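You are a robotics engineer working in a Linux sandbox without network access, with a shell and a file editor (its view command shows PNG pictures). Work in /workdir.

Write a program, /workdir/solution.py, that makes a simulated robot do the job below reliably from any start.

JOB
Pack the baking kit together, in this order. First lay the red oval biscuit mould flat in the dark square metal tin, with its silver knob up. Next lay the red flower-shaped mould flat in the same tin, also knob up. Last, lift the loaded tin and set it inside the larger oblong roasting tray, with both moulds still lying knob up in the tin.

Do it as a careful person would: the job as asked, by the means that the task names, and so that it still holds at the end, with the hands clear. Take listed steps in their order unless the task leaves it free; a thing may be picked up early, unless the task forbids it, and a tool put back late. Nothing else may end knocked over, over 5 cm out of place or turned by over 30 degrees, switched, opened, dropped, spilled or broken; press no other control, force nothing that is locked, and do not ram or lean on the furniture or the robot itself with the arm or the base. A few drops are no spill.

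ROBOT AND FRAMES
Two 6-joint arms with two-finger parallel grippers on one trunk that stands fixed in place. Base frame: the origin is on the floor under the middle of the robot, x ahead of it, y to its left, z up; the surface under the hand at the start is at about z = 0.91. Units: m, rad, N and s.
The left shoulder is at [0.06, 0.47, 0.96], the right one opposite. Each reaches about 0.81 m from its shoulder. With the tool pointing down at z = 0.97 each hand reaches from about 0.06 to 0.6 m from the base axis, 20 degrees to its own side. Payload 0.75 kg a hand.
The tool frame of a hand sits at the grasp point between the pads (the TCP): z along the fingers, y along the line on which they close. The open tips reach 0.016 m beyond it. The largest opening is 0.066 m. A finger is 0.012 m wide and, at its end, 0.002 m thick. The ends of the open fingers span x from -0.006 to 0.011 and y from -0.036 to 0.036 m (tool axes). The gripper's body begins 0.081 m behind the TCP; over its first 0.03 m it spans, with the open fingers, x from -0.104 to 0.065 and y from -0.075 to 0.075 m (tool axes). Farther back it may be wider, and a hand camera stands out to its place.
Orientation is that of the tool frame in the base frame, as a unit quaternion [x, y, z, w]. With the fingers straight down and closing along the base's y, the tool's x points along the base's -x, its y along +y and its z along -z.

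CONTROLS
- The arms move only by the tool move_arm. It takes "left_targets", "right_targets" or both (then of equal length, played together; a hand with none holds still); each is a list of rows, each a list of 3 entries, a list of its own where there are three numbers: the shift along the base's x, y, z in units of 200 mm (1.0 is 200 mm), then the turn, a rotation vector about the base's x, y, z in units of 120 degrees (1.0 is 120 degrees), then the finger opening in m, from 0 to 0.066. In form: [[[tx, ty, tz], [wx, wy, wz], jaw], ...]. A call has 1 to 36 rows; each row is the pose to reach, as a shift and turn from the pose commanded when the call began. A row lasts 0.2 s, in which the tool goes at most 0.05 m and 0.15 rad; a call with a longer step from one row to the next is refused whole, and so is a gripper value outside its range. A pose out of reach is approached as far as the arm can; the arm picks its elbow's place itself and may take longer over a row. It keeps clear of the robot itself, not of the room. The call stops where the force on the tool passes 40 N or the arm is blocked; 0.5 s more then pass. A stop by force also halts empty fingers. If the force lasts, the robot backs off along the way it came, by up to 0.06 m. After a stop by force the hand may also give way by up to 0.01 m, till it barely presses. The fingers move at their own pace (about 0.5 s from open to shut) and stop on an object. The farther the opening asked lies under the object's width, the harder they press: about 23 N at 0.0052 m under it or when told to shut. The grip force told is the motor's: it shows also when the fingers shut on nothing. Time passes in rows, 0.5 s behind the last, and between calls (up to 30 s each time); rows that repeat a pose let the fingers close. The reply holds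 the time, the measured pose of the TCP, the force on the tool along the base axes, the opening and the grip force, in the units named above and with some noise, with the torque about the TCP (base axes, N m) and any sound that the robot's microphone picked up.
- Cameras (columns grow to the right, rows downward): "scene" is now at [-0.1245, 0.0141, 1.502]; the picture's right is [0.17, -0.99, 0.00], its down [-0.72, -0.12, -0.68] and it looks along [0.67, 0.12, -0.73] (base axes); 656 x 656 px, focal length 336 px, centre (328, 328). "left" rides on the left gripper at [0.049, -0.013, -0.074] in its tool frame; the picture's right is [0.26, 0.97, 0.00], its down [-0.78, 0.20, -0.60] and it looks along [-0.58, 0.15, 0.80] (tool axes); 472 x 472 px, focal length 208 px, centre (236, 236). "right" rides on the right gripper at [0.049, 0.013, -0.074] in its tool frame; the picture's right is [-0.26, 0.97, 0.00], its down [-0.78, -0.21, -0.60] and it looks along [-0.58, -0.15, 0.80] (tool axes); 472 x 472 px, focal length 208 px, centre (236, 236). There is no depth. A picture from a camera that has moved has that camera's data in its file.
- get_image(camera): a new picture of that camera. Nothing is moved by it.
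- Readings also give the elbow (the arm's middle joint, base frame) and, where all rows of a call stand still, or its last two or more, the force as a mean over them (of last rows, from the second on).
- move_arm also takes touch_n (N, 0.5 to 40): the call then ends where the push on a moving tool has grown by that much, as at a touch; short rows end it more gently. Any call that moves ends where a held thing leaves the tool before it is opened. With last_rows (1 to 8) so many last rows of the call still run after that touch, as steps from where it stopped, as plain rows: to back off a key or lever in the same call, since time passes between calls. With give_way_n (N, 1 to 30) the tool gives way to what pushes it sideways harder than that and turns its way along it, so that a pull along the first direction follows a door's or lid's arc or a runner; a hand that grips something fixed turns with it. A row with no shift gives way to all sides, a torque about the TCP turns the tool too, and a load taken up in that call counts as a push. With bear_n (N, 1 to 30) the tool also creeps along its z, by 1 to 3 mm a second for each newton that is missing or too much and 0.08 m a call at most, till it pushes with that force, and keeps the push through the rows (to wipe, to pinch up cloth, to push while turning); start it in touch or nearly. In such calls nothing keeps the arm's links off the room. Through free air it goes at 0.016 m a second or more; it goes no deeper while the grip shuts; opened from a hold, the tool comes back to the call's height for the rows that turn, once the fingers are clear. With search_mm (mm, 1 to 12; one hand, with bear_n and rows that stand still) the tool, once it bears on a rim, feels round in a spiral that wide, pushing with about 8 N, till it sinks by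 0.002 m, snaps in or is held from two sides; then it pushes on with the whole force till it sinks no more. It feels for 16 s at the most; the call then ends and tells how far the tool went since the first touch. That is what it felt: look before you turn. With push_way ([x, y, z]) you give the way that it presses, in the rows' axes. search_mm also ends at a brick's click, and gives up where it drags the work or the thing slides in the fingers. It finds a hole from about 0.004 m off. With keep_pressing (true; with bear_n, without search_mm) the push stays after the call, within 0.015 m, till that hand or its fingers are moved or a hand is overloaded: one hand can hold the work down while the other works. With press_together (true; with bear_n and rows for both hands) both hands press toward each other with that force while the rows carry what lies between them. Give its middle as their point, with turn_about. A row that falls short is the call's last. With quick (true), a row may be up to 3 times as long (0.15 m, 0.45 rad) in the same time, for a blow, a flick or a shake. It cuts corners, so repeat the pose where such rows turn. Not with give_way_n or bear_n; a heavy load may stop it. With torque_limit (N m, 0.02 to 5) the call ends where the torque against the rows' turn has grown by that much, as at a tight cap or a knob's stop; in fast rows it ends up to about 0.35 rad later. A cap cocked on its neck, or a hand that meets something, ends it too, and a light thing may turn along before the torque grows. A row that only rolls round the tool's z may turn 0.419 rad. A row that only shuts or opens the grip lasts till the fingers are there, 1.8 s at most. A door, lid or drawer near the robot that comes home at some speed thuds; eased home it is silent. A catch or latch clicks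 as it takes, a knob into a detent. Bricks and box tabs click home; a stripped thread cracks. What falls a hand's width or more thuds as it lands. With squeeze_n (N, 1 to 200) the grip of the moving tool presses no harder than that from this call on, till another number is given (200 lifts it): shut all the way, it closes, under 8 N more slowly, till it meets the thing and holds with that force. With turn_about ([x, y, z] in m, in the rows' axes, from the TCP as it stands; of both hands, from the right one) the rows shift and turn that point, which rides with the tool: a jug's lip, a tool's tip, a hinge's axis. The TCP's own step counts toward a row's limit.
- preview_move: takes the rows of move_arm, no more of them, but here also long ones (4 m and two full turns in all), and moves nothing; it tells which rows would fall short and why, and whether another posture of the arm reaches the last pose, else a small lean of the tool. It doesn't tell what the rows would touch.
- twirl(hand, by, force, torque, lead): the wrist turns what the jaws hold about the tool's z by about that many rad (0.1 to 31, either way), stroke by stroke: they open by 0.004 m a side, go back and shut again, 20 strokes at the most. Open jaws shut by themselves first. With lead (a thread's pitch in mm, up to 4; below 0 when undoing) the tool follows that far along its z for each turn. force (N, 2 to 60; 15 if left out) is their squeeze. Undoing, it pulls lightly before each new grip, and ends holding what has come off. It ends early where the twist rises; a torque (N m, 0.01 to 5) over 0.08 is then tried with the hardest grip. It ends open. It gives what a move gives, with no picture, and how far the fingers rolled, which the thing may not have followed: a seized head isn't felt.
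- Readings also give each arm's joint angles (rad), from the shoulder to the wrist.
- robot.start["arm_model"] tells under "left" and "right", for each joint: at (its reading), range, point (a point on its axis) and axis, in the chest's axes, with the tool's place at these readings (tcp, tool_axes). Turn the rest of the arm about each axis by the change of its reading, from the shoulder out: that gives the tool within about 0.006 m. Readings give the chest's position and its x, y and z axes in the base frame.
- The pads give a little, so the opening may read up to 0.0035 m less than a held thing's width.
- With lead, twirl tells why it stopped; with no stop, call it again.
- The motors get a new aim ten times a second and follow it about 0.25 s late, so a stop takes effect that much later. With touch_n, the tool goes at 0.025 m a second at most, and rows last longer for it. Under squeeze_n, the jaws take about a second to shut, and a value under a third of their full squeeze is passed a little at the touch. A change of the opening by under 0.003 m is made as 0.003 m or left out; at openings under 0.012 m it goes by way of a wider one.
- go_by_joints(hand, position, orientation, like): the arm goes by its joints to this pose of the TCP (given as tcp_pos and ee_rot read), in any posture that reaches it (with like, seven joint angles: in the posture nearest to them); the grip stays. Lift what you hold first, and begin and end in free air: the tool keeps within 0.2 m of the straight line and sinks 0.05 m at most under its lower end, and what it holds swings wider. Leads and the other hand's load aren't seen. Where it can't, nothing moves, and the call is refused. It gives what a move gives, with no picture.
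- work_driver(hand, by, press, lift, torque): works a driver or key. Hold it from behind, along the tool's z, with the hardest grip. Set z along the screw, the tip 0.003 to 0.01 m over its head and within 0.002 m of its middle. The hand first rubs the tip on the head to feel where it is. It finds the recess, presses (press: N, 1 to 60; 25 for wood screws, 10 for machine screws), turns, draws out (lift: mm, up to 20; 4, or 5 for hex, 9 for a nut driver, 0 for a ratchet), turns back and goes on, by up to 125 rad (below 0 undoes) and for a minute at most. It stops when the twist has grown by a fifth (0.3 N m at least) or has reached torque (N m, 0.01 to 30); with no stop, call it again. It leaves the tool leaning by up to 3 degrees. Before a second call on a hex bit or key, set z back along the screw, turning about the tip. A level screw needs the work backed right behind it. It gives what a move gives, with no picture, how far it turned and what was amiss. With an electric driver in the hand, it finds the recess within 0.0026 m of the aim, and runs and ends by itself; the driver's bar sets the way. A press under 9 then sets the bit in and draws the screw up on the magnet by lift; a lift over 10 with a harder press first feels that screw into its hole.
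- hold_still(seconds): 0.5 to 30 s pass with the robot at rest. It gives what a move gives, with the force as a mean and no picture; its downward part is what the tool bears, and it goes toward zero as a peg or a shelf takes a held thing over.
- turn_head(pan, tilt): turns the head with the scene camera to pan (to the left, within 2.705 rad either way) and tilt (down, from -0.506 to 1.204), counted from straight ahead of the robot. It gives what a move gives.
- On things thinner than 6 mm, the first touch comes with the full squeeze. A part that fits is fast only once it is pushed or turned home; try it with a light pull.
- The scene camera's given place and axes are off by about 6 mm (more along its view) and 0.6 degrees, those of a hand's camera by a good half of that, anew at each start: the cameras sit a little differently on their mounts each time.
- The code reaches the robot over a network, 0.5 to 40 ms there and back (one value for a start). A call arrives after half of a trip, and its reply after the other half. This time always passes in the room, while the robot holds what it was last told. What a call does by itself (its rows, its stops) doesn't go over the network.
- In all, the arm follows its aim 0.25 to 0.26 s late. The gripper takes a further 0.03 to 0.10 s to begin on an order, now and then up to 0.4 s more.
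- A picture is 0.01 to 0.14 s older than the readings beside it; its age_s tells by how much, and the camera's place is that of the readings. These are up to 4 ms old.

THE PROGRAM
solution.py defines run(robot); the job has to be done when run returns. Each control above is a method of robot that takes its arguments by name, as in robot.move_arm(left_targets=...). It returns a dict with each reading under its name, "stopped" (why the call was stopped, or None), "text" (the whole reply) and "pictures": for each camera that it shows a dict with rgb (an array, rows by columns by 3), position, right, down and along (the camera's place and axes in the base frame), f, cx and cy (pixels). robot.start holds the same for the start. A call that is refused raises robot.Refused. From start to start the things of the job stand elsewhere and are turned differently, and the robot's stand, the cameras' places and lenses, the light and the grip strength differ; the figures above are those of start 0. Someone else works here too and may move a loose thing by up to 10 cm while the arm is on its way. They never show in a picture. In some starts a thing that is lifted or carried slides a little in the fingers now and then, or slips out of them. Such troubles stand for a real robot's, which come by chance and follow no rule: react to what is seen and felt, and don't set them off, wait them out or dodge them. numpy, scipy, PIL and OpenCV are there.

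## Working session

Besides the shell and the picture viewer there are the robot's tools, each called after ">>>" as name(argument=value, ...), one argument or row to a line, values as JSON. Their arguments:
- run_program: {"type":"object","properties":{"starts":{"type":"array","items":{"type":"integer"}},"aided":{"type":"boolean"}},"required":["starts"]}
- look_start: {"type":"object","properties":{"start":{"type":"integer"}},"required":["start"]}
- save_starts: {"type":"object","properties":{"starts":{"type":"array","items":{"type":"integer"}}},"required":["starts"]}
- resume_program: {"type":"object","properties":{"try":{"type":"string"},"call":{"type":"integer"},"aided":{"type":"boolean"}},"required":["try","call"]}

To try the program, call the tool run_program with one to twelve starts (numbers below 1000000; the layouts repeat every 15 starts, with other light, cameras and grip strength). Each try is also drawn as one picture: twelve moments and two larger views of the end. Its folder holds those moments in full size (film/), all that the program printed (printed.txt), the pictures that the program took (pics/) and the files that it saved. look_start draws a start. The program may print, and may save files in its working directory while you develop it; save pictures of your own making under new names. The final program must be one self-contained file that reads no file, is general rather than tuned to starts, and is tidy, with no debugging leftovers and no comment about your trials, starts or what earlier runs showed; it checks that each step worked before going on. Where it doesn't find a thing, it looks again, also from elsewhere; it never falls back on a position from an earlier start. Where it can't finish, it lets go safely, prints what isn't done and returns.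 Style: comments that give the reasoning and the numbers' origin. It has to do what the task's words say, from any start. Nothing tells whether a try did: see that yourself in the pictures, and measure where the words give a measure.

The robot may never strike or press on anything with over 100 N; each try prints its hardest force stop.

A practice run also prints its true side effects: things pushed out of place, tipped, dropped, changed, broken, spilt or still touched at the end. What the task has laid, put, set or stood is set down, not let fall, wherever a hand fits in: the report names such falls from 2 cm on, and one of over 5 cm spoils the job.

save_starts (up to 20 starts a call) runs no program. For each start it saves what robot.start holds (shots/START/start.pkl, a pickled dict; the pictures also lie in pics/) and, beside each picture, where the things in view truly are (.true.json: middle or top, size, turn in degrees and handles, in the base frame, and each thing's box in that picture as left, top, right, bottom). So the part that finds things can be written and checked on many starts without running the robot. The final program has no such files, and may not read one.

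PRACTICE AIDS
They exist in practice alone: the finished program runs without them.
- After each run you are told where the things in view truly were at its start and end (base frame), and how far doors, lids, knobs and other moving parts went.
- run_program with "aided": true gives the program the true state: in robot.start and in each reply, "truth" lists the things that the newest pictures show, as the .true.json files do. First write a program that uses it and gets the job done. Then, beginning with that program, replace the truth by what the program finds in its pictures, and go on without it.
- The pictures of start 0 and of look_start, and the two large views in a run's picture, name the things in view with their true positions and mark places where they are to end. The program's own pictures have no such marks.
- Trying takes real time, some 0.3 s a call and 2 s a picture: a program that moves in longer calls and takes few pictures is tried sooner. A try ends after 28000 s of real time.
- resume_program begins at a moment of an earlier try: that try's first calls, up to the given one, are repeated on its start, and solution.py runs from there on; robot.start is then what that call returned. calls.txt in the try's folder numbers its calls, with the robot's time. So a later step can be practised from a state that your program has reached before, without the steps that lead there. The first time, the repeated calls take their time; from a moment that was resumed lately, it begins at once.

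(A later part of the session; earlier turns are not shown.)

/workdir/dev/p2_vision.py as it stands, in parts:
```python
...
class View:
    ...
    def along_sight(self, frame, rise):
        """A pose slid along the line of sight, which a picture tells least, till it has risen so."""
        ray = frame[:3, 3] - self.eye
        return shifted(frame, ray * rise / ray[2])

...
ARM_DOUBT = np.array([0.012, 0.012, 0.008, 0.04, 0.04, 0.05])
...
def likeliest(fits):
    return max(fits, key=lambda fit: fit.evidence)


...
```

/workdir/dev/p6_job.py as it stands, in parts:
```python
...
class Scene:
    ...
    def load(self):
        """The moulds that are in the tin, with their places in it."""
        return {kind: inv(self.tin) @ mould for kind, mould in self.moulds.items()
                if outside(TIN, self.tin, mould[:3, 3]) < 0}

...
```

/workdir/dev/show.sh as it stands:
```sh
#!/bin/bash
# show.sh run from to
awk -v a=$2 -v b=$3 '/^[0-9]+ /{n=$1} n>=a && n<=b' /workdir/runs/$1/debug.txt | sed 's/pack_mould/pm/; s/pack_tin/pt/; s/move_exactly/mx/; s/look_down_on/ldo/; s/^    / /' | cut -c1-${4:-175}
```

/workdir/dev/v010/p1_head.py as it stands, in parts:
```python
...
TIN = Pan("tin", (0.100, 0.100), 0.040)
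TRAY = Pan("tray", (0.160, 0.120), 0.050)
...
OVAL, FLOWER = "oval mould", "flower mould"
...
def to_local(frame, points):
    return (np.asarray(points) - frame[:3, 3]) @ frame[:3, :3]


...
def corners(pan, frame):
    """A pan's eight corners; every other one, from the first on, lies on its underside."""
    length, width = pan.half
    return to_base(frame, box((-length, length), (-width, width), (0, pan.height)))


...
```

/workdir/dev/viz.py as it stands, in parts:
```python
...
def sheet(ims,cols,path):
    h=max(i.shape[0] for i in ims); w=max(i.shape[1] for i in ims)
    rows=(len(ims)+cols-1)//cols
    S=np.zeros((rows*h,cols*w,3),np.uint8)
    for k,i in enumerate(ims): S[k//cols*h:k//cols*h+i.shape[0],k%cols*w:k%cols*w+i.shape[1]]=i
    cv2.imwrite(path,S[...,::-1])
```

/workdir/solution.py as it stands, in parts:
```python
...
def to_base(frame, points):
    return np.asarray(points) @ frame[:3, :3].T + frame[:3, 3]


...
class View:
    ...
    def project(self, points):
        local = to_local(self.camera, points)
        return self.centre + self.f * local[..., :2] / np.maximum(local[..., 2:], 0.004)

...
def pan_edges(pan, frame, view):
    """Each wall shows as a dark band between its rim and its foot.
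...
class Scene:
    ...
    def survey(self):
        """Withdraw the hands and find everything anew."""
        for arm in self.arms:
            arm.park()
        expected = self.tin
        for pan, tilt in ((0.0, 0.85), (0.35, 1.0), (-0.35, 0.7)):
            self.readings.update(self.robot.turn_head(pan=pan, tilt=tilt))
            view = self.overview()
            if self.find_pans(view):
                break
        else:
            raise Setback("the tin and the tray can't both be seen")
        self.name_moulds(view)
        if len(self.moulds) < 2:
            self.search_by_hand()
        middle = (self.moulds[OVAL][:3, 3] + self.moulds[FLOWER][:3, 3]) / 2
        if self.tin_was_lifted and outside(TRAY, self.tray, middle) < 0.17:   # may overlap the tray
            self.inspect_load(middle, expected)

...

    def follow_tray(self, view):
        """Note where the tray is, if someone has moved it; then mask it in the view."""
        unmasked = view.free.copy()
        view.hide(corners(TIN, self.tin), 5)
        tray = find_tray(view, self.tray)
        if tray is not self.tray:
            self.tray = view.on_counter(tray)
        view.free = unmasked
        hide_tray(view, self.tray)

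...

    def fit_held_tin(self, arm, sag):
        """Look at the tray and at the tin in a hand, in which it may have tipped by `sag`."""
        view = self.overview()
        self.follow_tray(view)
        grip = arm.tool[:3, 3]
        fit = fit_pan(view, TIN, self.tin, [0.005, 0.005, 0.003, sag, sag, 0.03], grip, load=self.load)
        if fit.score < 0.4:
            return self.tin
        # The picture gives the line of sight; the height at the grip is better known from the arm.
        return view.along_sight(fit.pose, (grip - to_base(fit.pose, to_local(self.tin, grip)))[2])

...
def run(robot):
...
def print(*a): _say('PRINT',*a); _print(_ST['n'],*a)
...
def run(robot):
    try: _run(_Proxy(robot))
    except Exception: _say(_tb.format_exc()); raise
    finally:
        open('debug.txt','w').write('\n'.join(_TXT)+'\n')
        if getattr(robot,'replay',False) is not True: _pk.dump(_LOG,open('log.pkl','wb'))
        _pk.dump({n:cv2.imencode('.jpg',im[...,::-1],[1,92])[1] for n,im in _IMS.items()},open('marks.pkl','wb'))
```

View /tmp/a.png

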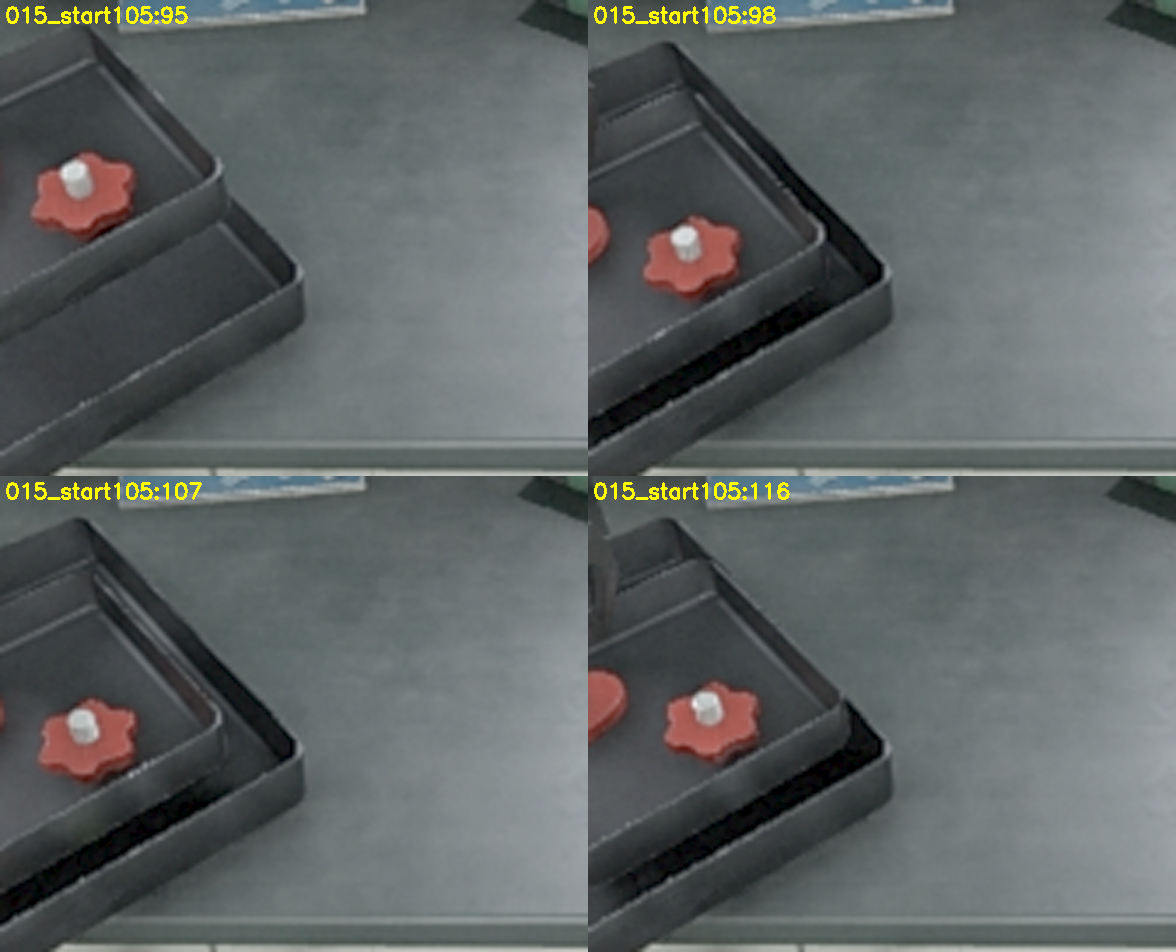

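```bash
cd /workdir; dev/show.sh 015_start118 18 30 200; echo ...; dev/show.sh 015_start118 88 140 180 | grep -v 'fit tin 0.[0-5]'
```

```text
18 t27 l lay_mould/pick_mould/grip 2 by [-1 0 -8] [-0.3 -0.6 -0.1] at [572 19 940] gap 44.1 F [ 12 -11   4] 
19 t28 l lay_mould/pick_mould/grip/mx 2 by [0 0 -3] [-0.4 -0.5 0.2] at [573 19 935] gap 44.1 F [ 14 -12   4] 
20 t29 l lay_mould/pick_mould/grip/mx 2 by [-1 -1 2] [-0.3 -0.3 -0.3] at [573 18 934] gap 44.1 F [ 22 -20   5] 
21 t30 l lay_mould/pick_mould/grip/mx 2 by [-1 0 3] [-0.2 0.2 0.3] at [573 18 934] gap 44.1 F [ 17 -13   2] 
22 t31 l lay_mould/pick_mould/grip/mx 2 by [-1 0 3] [-0.1 0.1 -0.0] at [572 19 934] gap 44.1 F [ 17 -14   1] 
23 t32 l lay_mould/pick_mould/grip/mx 2 by [0 0 3] [-0.2 -0.1 -0.0] at [571 19 935] gap 44.1 F [ 27 -23   3] 
24 t33 l lay_mould/pick_mould/grip/set_jaw 4 by [0 0 0] [0.0 0.0 0.0] at [570 19 935] gap 14.6 F [ 17 -15   0] 
25 t34 l lay_mould/rise/mx 4 by [-2 1 60] [0.0 0.0 0.0] at [569 20 984] gap 14.6 F [ -5   4 -10] 
26 t35 l lay_mould/rise/mx 2 by [-1 0 11] [-0.7 -0.8 -0.3] at [569 18 992] gap 14.6 F [ 16 -14   0] 
27 t36 l lay_mould 11 by [-174 -134 3] [-2.8 -1.2 -18.8] at [567 16 997] gap 14.6 F [-11   9  -5] stopped in row 2 (left hand): the force on the tool passed its limit at 40 N (the readings are from af
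PRINT Setback: the left arm stopped: stopped in row 2 (left hand): the force on the tool passed its limit at 40 N (the readings are from after the stop); the commanded pose is now the measured one.
28 t38 l let_go/set_down/mx 5 by [5 3 -47] [-0.3 -0.3 0.5] at [572 20 951] gap 14.6 F [ 7 -6  4] 
29 t39 l let_go/set_down 4 by [0 -1 -21] [0.1 0.0 0.1] at [572 20 938] gap 14.6 F [ 8 -8  6] 
30 t41 l let_go/set_down/set_jaw 4 by [0 0 0] [0.0 0.0 0.0] at [572 20 937] gap 34.6 F [-6  6 -3] 
...
89 PIC scene survey/overview
 fit tray 0.91 [0.99 0.76 1.   0.95] at [336 179 908] yaw 92 tilt 0.4 moved [-4 3 -2] [-0.0 -0.3 -0.4] 
 fit tin 0.97 [0.99 0.97 0.94 1.  ] at [437 -147 909] yaw 9 tilt 0.3 moved [1 2 -1] [0.2 -0.1 -0.4] 
 fit tin 0.97 [0.99 1.   0.93 1.  ] at [435 -147 911] yaw 9 tilt 0.4 moved [6 -45 1] [0.3 0.1 -0.4] 
 mould o2.19 f0.92 up 1 at [470 -172 915] tilt 0.8  
 mould o0.79 f2.04 up 1 at [410 -109 908] tilt 0.6  
90 t138 r set_tin/grip_tin/ldo/hover 13 by [154 337 -50] [-0.7 2.8 8.4] at [414 -255 1089] gap 65.9 F [-13 -10  -9] 
91 PIC right set_tin/grip_tin/ldo/look
 fit tin 0.71 [0.49 0.81 0.62 0.78] at [436 -143 898] yaw 5 tilt 3.1 moved [0 4 -12] [-3.1 0.3 -3.5] 
 fit tin 0.78 [0.58 0.83 0.58 1.  ] at [436 -143 898] yaw 5 tilt 4.0 moved [0 0 0] [-0.9 0.1 -0.2] 
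92 t140 r set_tin/grip_tin 4 by [32 28 -93] [3.3 -4.4 -3.8] at [445 -225 999] gap 30.0 F [2 0 6] 
93 t141 r set_tin/grip_tin/mx 3 by [1 -2 -21] [-0.0 0.1 -0.3] at [445 -226 977] gap 30.0 F [1 2 5] 
94 PIC scene set_tin/grip_tin/follow_pans/overview
 fit tin 0.92 [0.78 0.97 0.84 1.   0.97] at [436 -147 910] yaw 9 tilt 0.0 moved [0 0 0] [0.0 -0.0 -0.1] 
95 t144 r set_tin/grip_tin/grip 4 by [1 -2 -32] [-0.0 0.2 -0.0] at [447 -228 949] gap 29.6 F [0 2 9] 
96 t145 r set_tin/grip_tin/grip/mx 2 by [0 0 -13] [-0.1 0.1 0.1] at [447 -227 939] gap 29.6 F [ 1  2 16] 
97 t146 r set_tin/grip_tin/grip/mx 2 by [0 -1 -3] [-0.1 0.2 -0.0] at [447 -227 938] gap 29.1 F [ 6  5 19] 
98 t147 r set_tin/grip_tin/grip/mx 2 by [-1 -1 -3] [-0.4 0.6 -0.2] at [447 -227 938] gap 29.1 F [-2  1 13] 
99 t148 r set_tin/grip_tin/grip/mx 2 by [-1 -1 -2] [-0.4 0.6 -0.0] at [447 -227 937] gap 28.7 F [-6 -1 14] 
100 t149 r set_tin/grip_tin/grip/set_jaw 4 by [0 0 0] [0.0 0.0 0.0] at [446 -228 931] gap 0.0 F [-4  0  8] 
PRINT Setback: the right hand is empty.
101 t151 r let_go/set_jaw 4 by [0 0 0] [0.0 0.0 0.0] at [447 -231 932] gap 23.8 F [-8 -4  9] 
102 t152 r survey/park/rise/mx 6 by [0 0 85] [0.0 0.0 0.0] at [446 -231 988] gap 25.1 F [ 1  0 -7] 
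103 t153 r survey/park/rise/mx 2 by [1 1 28] [1.6 -3.2 0.1] at [448 -230 1016] gap 25.1 F [ 0  1 -7] 
104 t157 r survey/park 14 by [-188 -360 104] [-1.7 3.3 -3.9] at [261 -591 1137] gap 25.1 F [ 1  2 -8] 
106 PIC scene survey/overview
 fit tray 0.91 [0.99 0.75 1.   0.95] at [336 179 908] yaw 92 tilt 0.4 moved [-4 3 -2] [-0.1 -0.4 -0.4] 
 fit tin 0.97 [0.98 0.96 0.95 1.  ] at [437 -155 909] yaw 9 tilt 0.2 moved [0 3 -1] [0.2 -0.1 0.1] 
 fit tin 0.97 [0.98 0.97 0.95 1.  ] at [442 -156 905] yaw 9 tilt 0.5 moved [-35 -9 -5] [-0.0 -0.5 0.0] 
 mould o2.29 f1.01 up 1 at [473 -175 915] tilt 0.9  
 mould o0.85 f2.07 up 1 at [409 -114 908] tilt 0.4  
107 t164 r set_tin/grip_tin/ldo/hover 13 by [154 332 -47] [-2.1 1.8 8.8] at [412 -259 1090] gap 65.9 F [-12  -9 -10] 
108 PIC right set_tin/grip_tin/ldo/look
 fit tin 0.80 [0.32 0.78 1.   0.8 ] at [427 -151 895] yaw 6 tilt 2.4 moved [-10 4 -15] [-2.0 1.3 -3.5] 
 fit tin 0.87 [0.44 0.79 1.   1.  ] at [426 -151 894] yaw 5 tilt 1.9 moved [0 -1 0] [1.1 0.3 -0.1] 
109 t166 r set_tin/grip_tin 4 by [30 13 -104] [6.3 -2.7 -3.8] at [442 -244 991] gap 30.0 F [1 1 5] 
110 t167 r set_tin/grip_tin/mx 3 by [1 -2 -23] [0.4 0.6 -0.3] at [443 -246 968] gap 30.0 F [2 1 9] 
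111 PIC scene set_tin/grip_tin/follow_pans/overview
 fit tin 0.95 [0.97 0.96 0.86 1.   0.97] at [437 -155 910] yaw 9 tilt 0.0 moved [0 0 0] [0.0 -0.0 -0.1] 
112 t170 r set_tin/grip_tin/grip 4 by [0 0 -32] [-0.1 -0.0 0.4] at [445 -246 969] gap 29.8 F [-7 -5 -3] stopped in row 4 (right hand): the force on the tool passed its limit at 46 
PRINT Setback: the right arm stopped: stopped in row 4 (right hand): the force on the tool passed its limit at 46 N (the readings are from after the stop); the commanded pose is no
113 t171 r survey/park/rise/mx 3 by [0 0 38] [0.0 0.0 0.0] at [445 -246 996] gap 30.0 F [-2 -1 -7] 
114 t172 r survey/park/rise/mx 2 by [0 0 10] [0.8 -1.3 -0.2] at [446 -245 1004] gap 30.0 F [ 5  4 -4] 
115 t175 r survey/park 14 by [-186 -345 116] [-6.8 6.0 -4.8] at [263 -590 1134] gap 30.0 F [-1  2 -8] 
117 PIC scene survey/overview
 fit tray 0.92 [0.99 0.78 1.   0.95] at [336 179 908] yaw 92 tilt 0.4 moved [-4 3 -2] [-0.1 -0.4 -0.5] 
 fit tin 0.97 [0.99 0.96 0.95 1.  ] at [441 -154 908] yaw 9 tilt 0.2 moved [0 -1 -2] [0.2 -0.1 0.2] 
 mould o2.31 f1.00 up 1 at [476 -174 914] tilt 0.8  
 mould o0.77 f2.05 up 1 at [412 -112 909] tilt 0.3  
118 t183 r set_tin/grip_tin/ldo/hover 13 by [155 332 -44] [-2.0 1.5 9.0] at [415 -259 1092] gap 65.9 F [-12  -9  -9] 
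119 PIC right set_tin/grip_tin/ldo/look
 fit tin 0.77 [0.24 0.78 0.99 0.77] at [430 -149 895] yaw 6 tilt 2.4 moved [-9 4 -15] [-2.1 1.1 -3.5] 
 fit tin 0.87 [0.37 0.78 0.99 1.  ] at [430 -150 895] yaw 6 tilt 1.9 moved [0 -1 0] [0.8 0.3 -0.1] 
120 t185 r set_tin/grip_tin 4 by [30 16 -105] [6.1 -2.6 -3.8] at [445 -243 990] gap 30.0 F [1 1 7] 
121 t186 r set_tin/grip_tin/mx 3 by [1 0 -21] [0.3 0.3 -0.1] at [445 -242 969] gap 30.0 F [1 2 7] 
122 PIC scene set_tin/grip_tin/follow_pans/overview
 fit tin 0.95 [0.92 0.96 0.89 0.99 0.97] at [439 -154 910] yaw 9 tilt 0.0 moved [1 0 0] [0.0 -0.0 -0.1] 
123 t189 r set_tin/grip_tin/grip 4 by [1 0 -32] [0.1 -0.1 0.1] at [448 -242 969] gap 30.0 F [-2 -1  1] stopped in row 4 (right hand): the force on the tool passed its limit at 44 N
PRINT Setback: the right arm stopped: stopped in row 4 (right hand): the force on the tool passed its limit at 44 N (the readings are from after the stop); the commanded pose is no
124 t190 r survey/park/rise/mx 3 by [0 0 39] [0.0 0.0 0.0] at [448 -242 996] gap 30.0 F [ 0 -2 -8] 
125 t191 r survey/park/rise/mx 2 by [0 0 12] [0.6 -1.2 -0.3] at [448 -242 1006] gap 30.0 F [ 2  0 -7] 
126 t195 r survey/park 14 by [-188 -348 114] [-6.0 6.0 -4.9] at [263 -589 1134] gap 30.0 F [ 0  2 -9] 
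128 PIC scene survey/overview
 fit tray 0.91 [0.99 0.76 1.   0.95] at [336 179 908] yaw 92 tilt 0.4 moved [-4 3 -2] [-0.1 -0.4 -0.5] 
 fit tin 0.96 [0.99 0.96 0.92 1.  ] at [444 -152 908] yaw 9 tilt 0.3 moved [-1 0 -2] [0.1 -0.2 0.5] 
 fit tin 0.96 [0.99 0.96 0.92 0.99] at [441 -151 911] yaw 9 tilt 0.3 moved [24 5 1] [0.3 0.1 0.5] 
 mould o2.20 f2.89 up 0 at [806 9 909] tilt 0.9  
 mould o2.13 f1.06 up 1 at [478 -171 916] tilt 1.2  
 mould o0.79 f2.09 up 1 at [414 -111 909] tilt 0.3  
129 t203 r set_tin/grip_tin/ldo/hover 13 by [159 334 -44] [-2.2 1.3 9.3] at [418 -257 1092] gap 65.9 F [-13  -8  -9] 
130 PIC right set_tin/grip_tin/ldo/look
 fit tin 0.86 [0.53 0.78 1.   0.9 ] at [432 -147 893] yaw 6 tilt 2.0 moved [-10 5 -17] [-1.2 1.6 -3.6] 
 fit tin 0.90 [0.59 0.79 1.   1.  ] at [433 -148 893] yaw 6 tilt 1.8 moved [0 -1 0] [1.5 0.1 -0.1] 
131 t204 r set_tin/grip_tin 4 by [32 10 -110] [7.8 -2.4 -3.8] at [449 -245 986] gap 30.0 F [0 1 5] 
132 t206 r set_tin/grip_tin/mx 3 by [1 -1 -22] [0.2 0.5 0.1] at [451 -246 964] gap 30.0 F [0 1 6] 
133 PIC scene set_tin/grip_tin/follow_pans/overview
 fit tin 0.95 [0.97 0.95 0.87 0.99 0.97] at [442 -152 910] yaw 9 tilt 0.0 moved [0 0 0] [0.0 -0.0 -0.1] 
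134 t208 r set_tin/grip_tin/grip 4 by [-1 0 -31] [-0.1 0.2 0.2] at [450 -247 933] gap 29.8 F [1 1 8] 
135 t209 r set_tin/grip_tin/grip/mx 2 by [0 1 -10] [0.1 -0.1 0.3] at [451 -247 932] gap 29.5 F [ 3  1 21] 
136 t210 r set_tin/grip_tin/grip/mx 2 by [-1 0 -10] [-0.6 0.8 -0.5] at [452 -247 932] gap 29.5 F [-5 -5 27] 
137 t211 r set_tin/grip_tin/grip/mx 2 by [-1 0 -10] [-0.7 1.0 -0.5] at [452 -247 932] gap 29.3 F [-8 -7 36] 
138 t212 r set_tin/grip_tin/grip/mx 2 by [-2 0 -10] [-0.5 1.1 -0.1] at [452 -246 933] gap 29.8 F [-2 -1  1] stopped in row 2 (right hand): the force on the tool passed its limit at
PRINT Setback: the right arm stopped: stopped in row 2 (right hand): the force on the tool passed its limit at 40 N (the readings are from after the stop); the commanded pose is no
139 t214 r survey/park/rise/mx 5 by [0 0 70] [0.0 0.0 0.0] at [452 -246 989] gap 30.0 F [ 2  1 -8] 
140 t215 r survey/park/rise/mx 2 by [-1 0 14] [0.7 -1.7 0.0] at [453 -246 1003] gap 30.0 F [ 2  2 -8] 
```

```bash
cd /workdir; python - <<'E'
import pickle,cv2,numpy as np
d=pickle.load(open('runs/015_start118/marks.pkl','rb'))
ims=[cv2.resize((255*(cv2.imdecode(d[n],1)/255.)**.7).astype(np.uint8),None,fx=1.6,fy=1.6) for n in (91,108)]
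cv2.imwrite('/tmp/a.png',np.hstack(ims))
E
```

```text
(no output)
```

View /tmp/a.png

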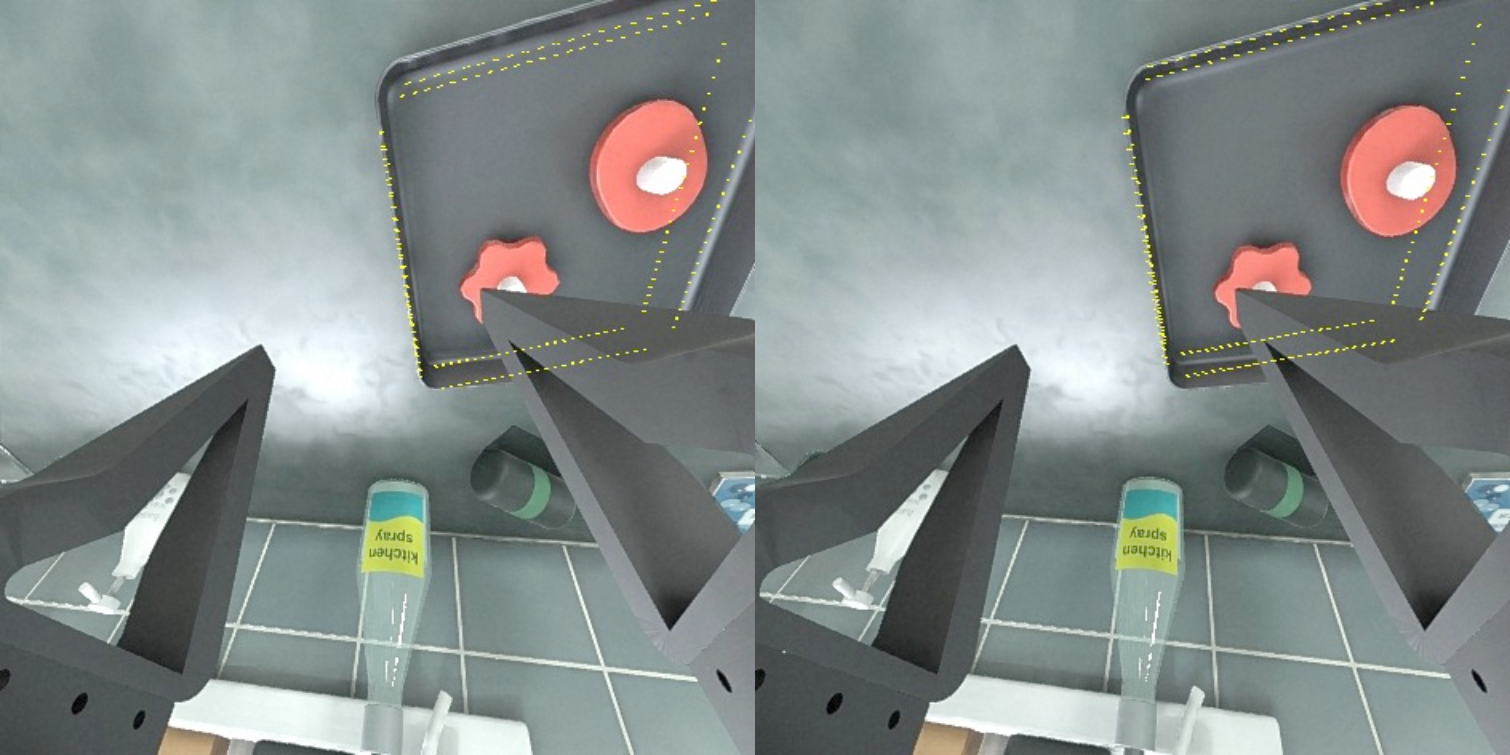

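```bash
cd /workdir; cat dev/grab.py dev/replay.py dev/env.py dev/viz.py; ls -la /tmp/fits_* | head -50 | awk '{print $5,$9}' | tr '\n' ' '; ls runs | tr '\n' ' '; df -h /workdir | tail -1
```

```text
# replay runs and store the arguments of hand-camera pan fits
import sys,pickle,glob,os,numpy as np,cv2
cv2.setNumThreads(1)
from multiprocessing import Pool
def one(run):
    src=open(sys.argv[2] if len(sys.argv)>2 else run+'/solution.py').read(); src=src[:src.index('# ======== dev')]
    G={}; exec(src,G); L=pickle.load(open(run+'/log.pkl','rb')); out=[]; st={'n':0}
    def un(rep):
        d=dict(rep); d['pictures']={c:{**p,'rgb':cv2.imdecode(p['rgb'],1)} for c,p in rep['pictures'].items()}; return d
    class End(BaseException): pass
    class R:
        start=un(L[0][2])
        class Refused(Exception): pass
        def __getattr__(s,name):
            def g(**kw):
                st['n']+=1
                if st['n']>=len(L) or L[st['n']][0]!=name: raise End
                return un(L[st['n']][2])
            return g
    fp=G['fit_pan']
    def fit_pan(view,pan,guess,*a,**k):
        f=fp(view,pan,guess,*a,**k)
        if sys._getframe(1).f_code.co_name=='look_down_on':
            out.append(dict(name=f'{run[6:8]}_{run[14:]}:{st["n"]}',pic=list(L[st['n']][2]['pictures'].values())[0],camera=view.camera.copy(),free=view.free>.5,pan=pan.name,guess=guess,pivot=a[1],pose=f.pose,score=f.score))
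        return f
    G['fit_pan']=fit_pan; G['print']=lambda *a:0
    try: G['run'](R())
    except End: print(run,'diverged',st['n'],len(L))
    return out
D=sum(Pool(2).map(one,sorted(glob.glob('runs/'+sys.argv[1])),1),[])
pickle.dump(D,open('/tmp/fits_%s.pkl'%sys.argv[1][:3],'wb')); print(len(D))
import sys,pickle,cv2,numpy as np,os
src=open('/workdir/solution.py').read(); G={'__name__':'sol'}; exec(compile(src,'/workdir/solution.py','exec'),G)
def unpack(rep):
    d=dict(rep); d['pictures']={c:{**p,'rgb':cv2.imdecode(p['rgb'],1)} for c,p in rep['pictures'].items()}; return d
class End(BaseException): pass
class Fake:
    replay=True
    class Refused(Exception): pass
    def __init__(s,path,stop=9999): s.log=pickle.load(open(path+'/log.pkl','rb')); s.start=unpack(s.log[0][2]); s.i=0; s.stop=stop
    def __getattr__(s,name):
        def f(**kw):
            s.i+=1
            if s.i>=len(s.log) or s.i>s.stop or s.log[s.i][0]!=name or s.log[s.i][1].get('camera')!=kw.get('camera'): raise End(f'diverged at {s.i}')
            return unpack(s.log[s.i][2])
        return f
if __name__=='__main__':
    r=Fake(os.path.abspath(sys.argv[1]),int(sys.argv[2]) if len(sys.argv)>2 else 9999); os.makedirs('/tmp/r',exist_ok=True); os.chdir('/tmp/r')
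    try: G['run'](r)
    except End as e: print(e)
for _f in ('p1_head','p2_vision','p3_mould','p4_arm','p5_plan','p6_job','data'): exec(open(f'/workdir/dev/{_f}.py').read())
import numpy as np, cv2, pickle
def proj(c,P):
    d=np.asarray(P,float)-c['position']; z=d@c['along']
    return np.stack([c['cx']+c['f']*(d@c['right'])/z,c['cy']+c['f']*(d@c['down'])/z],-1),z
def rect(t,z,inset=0):
    a,b=t['size'][0]/2-inset,t['size'][1]/2-inset; y=np.radians(t['yaw'])
    cs=np.array([[a,b],[-a,b],[-a,-b],[a,-b],[a,b]])
    P=np.concatenate([np.linspace(cs[i],cs[i+1],30) for i in range(4)])
    P=P@np.array([[np.cos(y),np.sin(y)],[-np.sin(y),np.cos(y)]])+t['centre'][:2]
    return np.c_[P,np.full(len(P),z)]
def dots(im,c,P,col,s=1,r=1):
    uv,z=proj(c,P)
    for (u,v),zz in zip(uv,z):
        if zz>.01 and abs(u)<2000 and abs(v)<2000: cv2.circle(im,(int(u*s),int(v*s)),r,col,-1)
def sheet(ims,cols,path):
    h=max(i.shape[0] for i in ims); w=max(i.shape[1] for i in ims)
    rows=(len(ims)+cols-1)//cols
    S=np.zeros((rows*h,cols*w,3),np.uint8)
    for k,i in enumerate(ims): S[k//cols*h:k//cols*h+i.shape[0],k%cols*w:k%cols*w+i.shape[1]]=i
    cv2.imwrite(path,S[...,::-1])
43293479 /tmp/fits_014.pkl 60126501 /tmp/fits_01[.pkl 002_start0 003_start1 003_start11 003_start13 003_start2 003_start3 003_start5 003_start8 003_start9 004_start1 005_start1 006_start0 006_start13 006_start2 006_start3 007_start13 007_start3 007_start4 007_start6 010_start3 010_start4 010_start6 010_start7 011_start10 011_start11 011_start12 011_start14 011_start5 011_start8 011_start9 012_start10 012_start11 012_start14 012_start3 012_start4 012_start7 012_start8 013_start13 013_start19 013_start22 013_start25 014_start15 014_start18 014_start19 014_start22 014_start23 014_start24 014_start25 014_start27 015_start105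 015_start106 015_start107 015_start118 /dev/vda        252G  3.6G   78G   5% /
```

```bash
cd /workdir; mkdir -p dev/fits; cat > dev/grab.py <<'E'
# replay runs and store the arguments of pan fits (look_down_on, fit_held_tin, inspect_load)
import sys,pickle,glob,os,numpy as np,cv2
cv2.setNumThreads(1)
from multiprocessing import Pool
def one(run):
    dst='dev/fits/'+run[5:]+'.pkl'
    if os.path.exists(dst) or not os.path.exists(run+'/log.pkl'): return 0
    src=open(run+'/solution.py').read(); src=src[:src.index('# ======== dev')]
    G={}; exec(src,G); L=pickle.load(open(run+'/log.pkl','rb')); out=[]; st={'n':0,'last':None}
    def un(rep):
        d=dict(rep); d['pictures']={c:{**p,'rgb':cv2.imdecode(p['rgb'],1)} for c,p in rep['pictures'].items()}; return d
    class End(BaseException): pass
    class R:
        start=un(L[0][2])
        class Refused(Exception): pass
        def __getattr__(s,name):
            def g(**kw):
                st['n']+=1
                if st['n']>=len(L) or L[st['n']][0]!=name: raise End
                return un(L[st['n']][2])
            return g
    fp=G['fit_pan']
    def fit_pan(view,pan,guess,spread,pivot=None,reach=4,load=None,**k):
        f=fp(view,pan,guess,spread,pivot,reach,load,**k)
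        fr=sys._getframe(1); who=[]; scene=arm=None
        while fr:
            who.append(fr.f_code.co_name); scene=scene or fr.f_locals.get('scene'); arm=arm or fr.f_locals.get('arm'); fr=fr.f_back
        kind=next((w for w in who if w in('look_down_on','fit_held_tin','inspect_load','follow_tray')),None)
        if kind and kind!='follow_tray' and st['last']!=st['n']:
            st['last']=st['n']
            out.append(dict(name=f'{run[6:8]}_{run[14:]}:{st["n"]}',kind=kind,who=who,pic=list(L[st['n']][2]['pictures'].values())[0],truth=L[st['n']][2].get('truth'),camera=view.camera.copy(),free=np.packbits(view.free>.5),pan=pan.name,guess=guess,pivot=pivot,spread=spread,pose=f.pose,score=f.score,load=scene.load,moulds=dict(scene.moulds),tray=scene.tray,tool=arm.tool,arm=arm.name))
        return f
    G['fit_pan']=fit_pan; G['print']=lambda *a:0
    try: G['run'](R())
    except End: print(run,'diverged',st['n'],len(L))
    pickle.dump(out,open(dst,'wb')); return len(out)
print(Pool(2).map(one,sorted(glob.glob('runs/'+sys.argv[1])),1))
E
cat >> dev/env.py <<'E'
import glob,pickle,sys
from multiprocessing import Pool
cv2.setNumThreads(1); np.set_printoptions(precision=2,suppress=True,linewidth=200)
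def fits(kind,pat='*'): return [d for f in sorted(glob.glob(f'/workdir/dev/fits/{pat}.pkl')) for d in pickle.load(open(f,'rb')) if d['kind']==kind]
def view_of(d):
    rgb=cv2.imdecode(d['pic']['rgb'],1); v=(Overview if len(rgb)>600 else View)({**d['pic'],'rgb':rgb}); v.camera=d['camera']; v.raw=rgb
    v.free=np.float32(np.unpackbits(d['free'])[:rgb.size//3].reshape(rgb.shape[:2])); return v
def overlay(v,items,name='',s=1):
    im=cv2.resize((255*(v.raw/255.)**.7).astype(np.uint8),None,fx=s,fy=s,interpolation=cv2.INTER_AREA if s<1 else cv2.INTER_CUBIC)
    for pan,F,col in items:
        e=pan_edges(pan,F,v)
        for u,w in v.project(to_base(F,e.point[:96]))*s:
            if abs(u)<5000 and abs(w)<5000: cv2.circle(im,(int(u),int(w)),1,col,-1)
    cv2.putText(im,name,(3,im.shape[0]-6),0,.5,(255,255,0),1); return im
sys.path.insert(0,'/workdir/dev'); from viz import sheet
E
export OMP_NUM_THREADS=1; time python dev/grab.py '01[0-5]*'
```

```text
Still running in the background as job /tmp/bash_jobs.1000/4042ef2d3923 (pid 5628).
```

```bash
cd /workdir; cat /tmp/bash_jobs.1000/4042ef2d3923/std*; export OMP_NUM_THREADS=1; cat > /tmp/s.py <<'E'
exec(open('/workdir/dev/env.py').read())
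D=[d for d in fits('look_down_on') if 'grip_tin' in d['who']]
print(len(D))
D=D[::3][:28]
sheet([overlay(view_of(d),[(TIN,d['pose'],(255,255,0))],d['name']+' %.2f'%d['score'],.55) for d in D],7,'/tmp/a.png')
E
python /tmp/s.py
```

```text
real	10m19.284s
user	19m19.066s
sys	0m34.338s
[9, 10, 15, 15, 9, 12, 12, 11, 15, 10, 13, 12, 15, 20, 12, 13, 23, 5, 0, 0, 0, 0, 18, 31, 15, 14, 18, 16, 25, 14, 67, 10, 12, 12]
77
```

View /tmp/a.png

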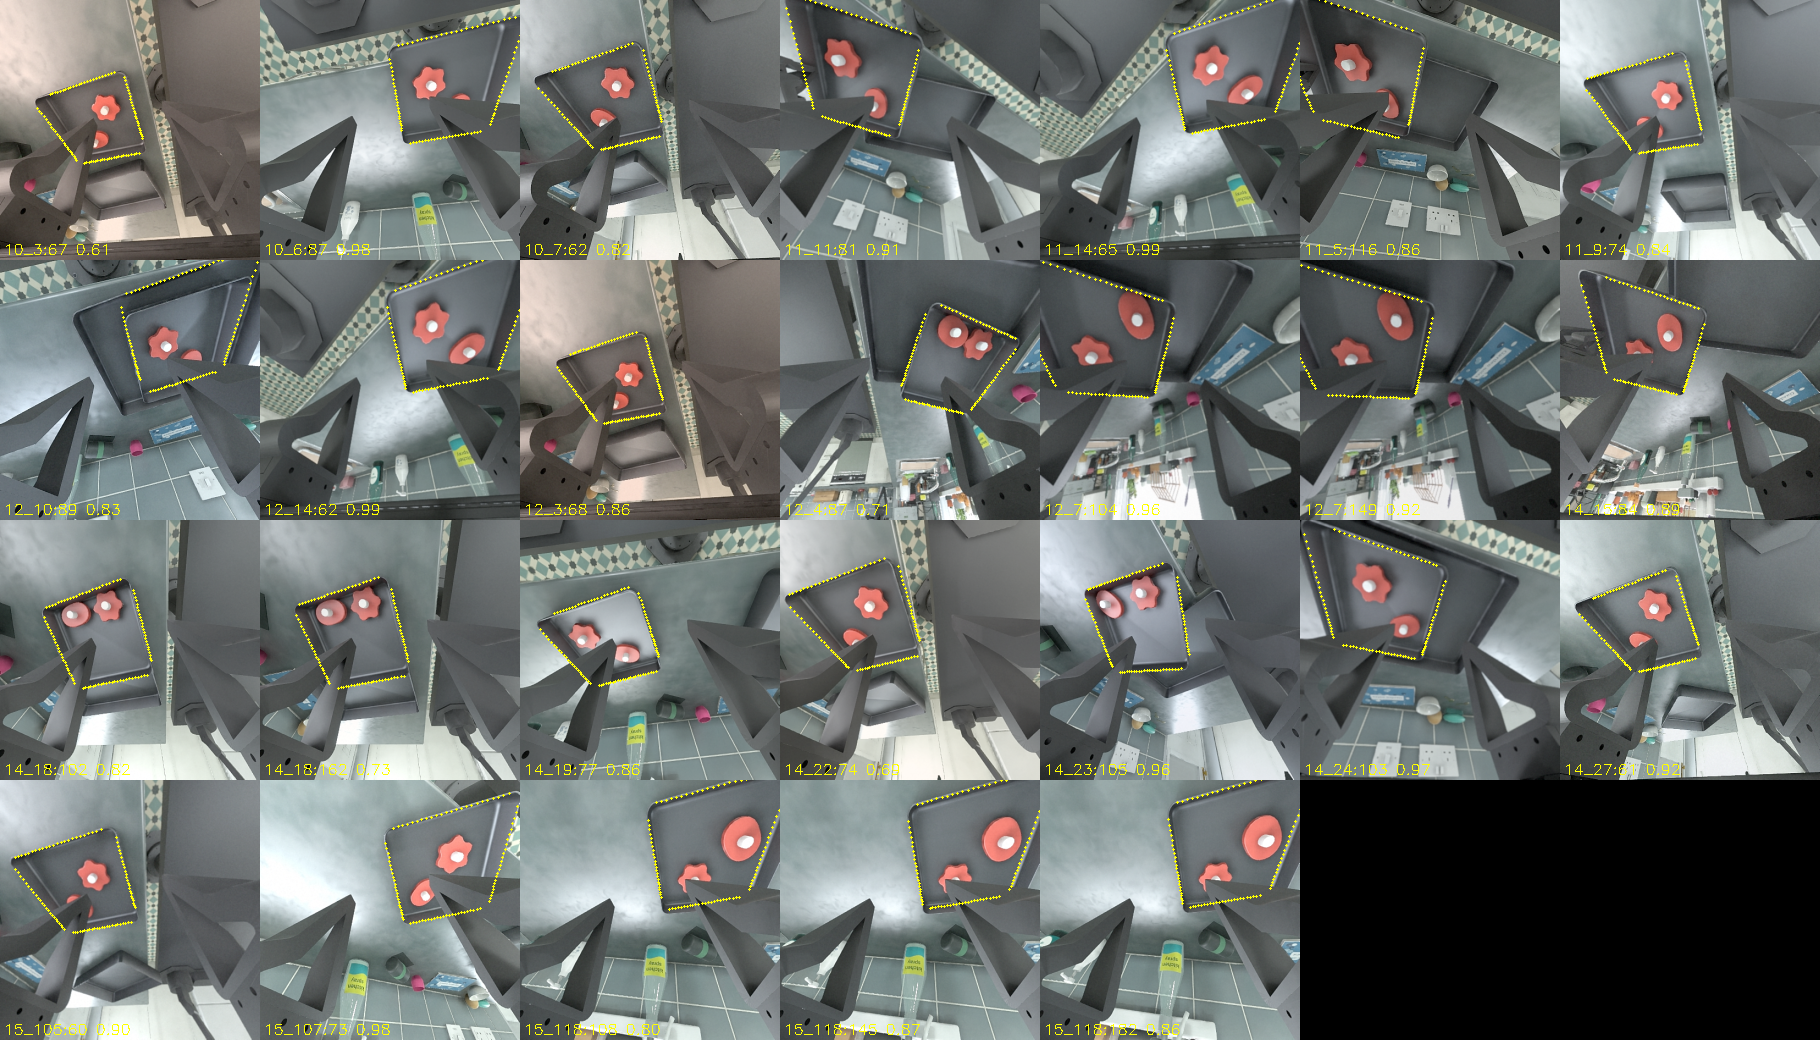

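```bash
cd /workdir; export OMP_NUM_THREADS=1; cat > dev/ref.py <<'E'
# reference poses for hand-camera pan fits, by a heavy search with the load
exec(open('/workdir/dev/env.py').read())
import os
N={'brownie tray':'tin','oval biscuit mould':OVAL,'flower biscuit mould':FLOWER}
REF=pickle.load(open('dev/ref.pkl','rb')) if os.path.exists('dev/ref.pkl') else {}
D=[d for d in fits('look_down_on') if d['name'] not in REF and not (d['name'].startswith('15_105') and int(d['name'].split(':')[1])>150)]
def one(k):
    d=D[k]; v=view_of(d); pan=TIN if d['pan']=='tin' else TRAY
    load=d['load'] if pan is TIN else None
    fs=[fit_pan(v,pan,g,ARM_DOUBT,reach=8,load=load) for g in (d['guess'],d['pose'],v.along_sight(d['pose'],.015),v.along_sight(d['pose'],-.015))]
    f=likeliest(fs); f=fit_pan(v,pan,f.pose,ARM_DOUBT/2,reach=4,load=load); g=fit_pan(v,pan,f.pose,ARM_DOUBT/3,reach=3)
    p=to_local(d['pose'],d['pivot']); p[2]=.02
    return d['name'],g.pose,g.score,g.support,d['score'],1e3*(to_base(d['pose'],p)-to_base(g.pose,p))
R=Pool(2).map(one,range(len(D)))
for r in R:
    REF[r[0]]=r[1:4]
    if r[2]<.8 or np.linalg.norm(r[5])>6: print(r[0],'%.2f'%r[2],r[3],'was %.2f'%r[4],r[5].round())
print(len(R)); pickle.dump(REF,open('dev/ref.pkl','wb'))
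E
time python dev/ref.py
```

```text
10_3:67 0.81 [0.91 0.93 0.51 0.91] was 0.61 [ 9. -6. -7.]
10_4:103 0.76 [0.94 0.76 0.68 0.67] was 0.76 [ 8. 22. 26.]
11_12:123 0.90 [0.89 0.98 0.85 0.84] was 0.88 [ -7. -13.  15.]
11_14:87 0.69 [0.92 0.7  0.71  nan] was 0.64 [-5.  8.  5.]
11_5:116 0.87 [0.92 0.75 1.    nan] was 0.86 [-0.  2. 11.]
11_8:73 0.87 [1.   0.56 1.   0.97] was 0.97 [ 2. -7. -3.]
11_9:60 0.79 [0.89 0.99 0.39 0.98] was 0.91 [ 7.  0. -7.]
11_9:74 0.74 [0.96 0.99 0.11 1.  ] was 0.84 [ 1. -0. -0.]
12_10:64 0.87 [1.   1.   0.58 1.  ] was 0.81 [ 1.  0. -7.]
12_10:89 0.92 [0.97 0.94 0.99 0.64] was 0.83 [-23.  -3.  -4.]
12_14:79 0.68 [0.95 0.46 0.74  nan] was 0.62 [ 2.  5. -6.]
12_14:104 0.70 [1.   0.27 0.36 0.95] was 0.70 [-7. -3.  5.]
12_3:68 0.91 [0.95 0.97 0.76 0.98] was 0.86 [-0. -6.  4.]
12_3:89 0.71 [0.62 1.   0.92 0.22] was 0.71 [0. 0. 0.]
12_3:120 0.79 [0.23 1.   1.   0.75] was 0.80 [-0. -0.  0.]
12_4:82 0.60 [0.96 0.24 0.3  1.  ] was 0.52 [12. -2.  4.]
12_4:87 0.71 [0.14 0.95 0.68 1.  ] was 0.71 [-0. -0.  0.]
12_7:84 0.66 [ 0.76  0.98  0.88 -0.01] was 0.66 [-0. -0. -0.]
12_7:99 0.69 [0.76 0.99 0.9  0.08] was 0.66 [-2. -1. -3.]
12_7:114 0.66 [ 0.79  0.99  0.86 -0.07] was 0.65 [-1. -0. -1.]
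12_7:129 0.70 [0.87 0.99 0.9  0.02] was 0.67 [-2. -1. -2.]
12_7:144 0.67 [ 0.81  0.99  0.87 -0.03] was 0.67 [-2. -0. -2.]
12_7:159 0.71 [0.84 0.99 0.89 0.1 ] was 0.67 [-2. -1. -3.]
14_15:84 0.91 [1.   0.86 0.8  0.98] was 0.89 [ 4. -4. -9.]
14_15:108 0.68 [0.59 0.9  0.82 0.36] was 0.63 [1. 1. 1.]
14_18:76 0.83 [0.89 0.98 0.48 1.  ] was 0.89 [ 7.  1. -4.]
14_18:95 0.37 [0.41 0.68 0.29 0.05] was 0.34 [0. 3. 2.]
14_18:97 0.64 [0.54 0.96 0.99 0.12] was 0.63 [-1.  2. -3.]
14_18:102 0.73 [0.28 1.   0.5  0.91] was 0.82 [-0.  0. -1.]
14_18:120 0.59 [0.78 0.05 0.44 0.75] was 0.63 [-24.  -5.  18.]
14_18:125 0.58 [ 0.79  0.84 -0.01  0.81] was 0.82 [26.  4. -3.]
14_18:137 0.57 [0.66 0.88 0.9  0.03] was 0.46 [ 3. 20. -4.]
14_18:139 0.46 [0.09 0.99 0.95 0.06] was 0.46 [-1.  1. -2.]
14_18:141 0.65 [0.86 0.58  nan 0.49] was 0.60 [ 6. -1.  7.]
14_18:146 0.63 [ 0.69 -0.35   nan  0.98] was 0.86 [13.  3. -4.]
14_18:157 0.42 [ 0.64  0.8  -0.02  0.68] was 0.53 [-13.  -5.   5.]
14_18:162 0.65 [0.18 0.86 0.56 0.79] was 0.73 [-10.  -3.  20.]
14_19:8 0.75 [0.95 1.   0.17 1.  ] was 0.78 [ 1.  0. -0.]
14_19:112 0.65 [0.98 0.22 0.5  1.  ] was 0.67 [-0.  0. -1.]
14_22:74 0.92 [0.84 0.95 0.87 1.  ] was 0.69 [-8. -1. -0.]
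14_22:97 0.74 [0.91 1.   0.95 0.04] was 0.73 [-1. -0. -2.]
14_22:108 0.72 [ 0.93  0.99  0.95 -0.06] was 0.73 [-1. -0. -1.]
14_22:119 0.74 [0.9  0.99 0.95 0.  ] was 0.72 [-1. -0. -1.]
14_22:130 0.72 [ 0.92  0.99  0.96 -0.09] was 0.72 [-1. -0. -1.]
14_22:141 0.72 [ 0.89  0.99  0.95 -0.06] was 0.72 [-1. -0. -1.]
14_22:152 0.72 [ 0.88  0.99  0.96 -0.05] was 0.72 [-1. -0. -1.]
14_22:163 0.72 [ 0.89  0.99  0.96 -0.06] was 0.73 [-1. -0. -1.]
14_22:174 0.73 [ 0.91  0.99  0.97 -0.01] was 0.73 [-1. -0. -1.]
14_23:60 0.94 [1.   0.79 1.   0.97] was 0.97 [ 3. -7. -7.]
14_23:77 0.41 [0.1  0.93 0.61 0.21] was 0.42 [-13.  -2.   5.]
14_23:79 0.58 [0.31 1.   0.99 0.1 ] was 0.58 [-1.  1. -2.]
14_23:98 0.38 [0.1  0.97 0.78 0.06] was 0.36 [ 3. -2.  1.]
14_23:100 0.56 [0.28 1.   0.99 0.05] was 0.56 [2. 0. 3.]
14_24:59 0.92 [0.99  nan 0.99 0.85] was 0.82 [-0. -6. -5.]
14_25:81 0.72 [ 1.    0.89 -0.04  0.85] was 0.72 [ 0.  0. -0.]
14_25:86 0.96 [0.86 0.97 1.   1.  ] was 0.77 [ 9.  1. -2.]
14_27:61 0.81 [0.9  0.99 0.53 0.91] was 0.92 [ 8. -0. -7.]
14_27:76 0.83 [0.83 1.   0.61 0.92] was 0.91 [ 8.  0. -6.]
14_27:99 0.61 [ 0.96  0.38 -0.1   0.89] was 0.64 [-11.   1.   8.]
14_27:104 0.98 [0.99 1.   0.96 0.93] was 0.81 [ 6. -5.  1.]
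14_27:132 0.91 [0.81 0.99 0.93 0.9 ] was 0.92 [ -6. -13.  15.]
15_107:125 0.85 [ nan 0.81 0.83 0.9 ] was 0.77 [-12. -10.  19.]
15_118:10 0.75 [0.87 0.49 0.99 0.82] was 0.75 [-0. -0. -1.]
15_118:37 0.73 [0.86 0.46 0.99 0.81] was 0.73 [-0. -0. -1.]
15_118:91 0.99 [0.97  nan 0.99 1.  ] was 0.71 [ 8. -2. -9.]
15_118:108 1.00 [0.98  nan 0.99 1.  ] was 0.80 [ -1.  -3. -14.]
15_118:119 0.99 [0.96  nan 0.99 1.  ] was 0.77 [ -1.  -3. -13.]
15_118:130 0.99 [0.97  nan 1.   1.  ] was 0.86 [ -1.  -2. -17.]
15_118:145 0.99 [0.98  nan 1.   1.  ] was 0.87 [ -1.  -2. -18.]
15_118:156 0.99 [0.98  nan 0.99 1.  ] was 0.82 [ -1.  -3. -17.]
15_118:167 0.99 [0.98  nan 0.99 1.  ] was 0.82 [ -1.  -3. -15.]
15_118:182 0.99 [0.96  nan 0.99 1.  ] was 0.86 [ -1.  -3. -18.]
15_118:193 0.99 [0.96  nan 0.99 1.  ] was 0.87 [ -1.  -2. -19.]
219
real	1m34.374s
user	2m49.078s
sys	0m16.491s
```

```bash
cd /workdir; export OMP_NUM_THREADS=1; cat > dev/cmp.py <<'E'
exec(open('/workdir/dev/env.py').read())
REF=pickle.load(open('dev/ref.pkl','rb'))
D={d['name']:d for d in fits('look_down_on')}
ims=[]
for n in sys.argv[1:]:
    d=D[n]; v=view_of(d); pan=TIN if d['pan']=='tin' else TRAY
    uv=np.clip(v.project(corners(pan,d['pose'])),0,472); lo=np.maximum(uv.min(0)-15,0); hi=np.minimum(uv.max(0)+15,472); s=560/(hi-lo).max()
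    im=overlay(v,[(pan,d['pose'],(255,255,0)),(pan,REF[n][0],(0,255,255))],'',s); a,b=(lo*s).astype(int),(hi*s).astype(int); im=im[a[1]:b[1],a[0]:b[0]].copy()
    cv2.putText(im,n,(3,16),0,.6,(255,255,0),2); ims.append(im)
sheet(ims,3,'/tmp/a.png')
E
python dev/cmp.py 10_3:67 11_9:60 14_27:61 14_23:60 11_8:73 15_118:10
```

```text
(no output)
```

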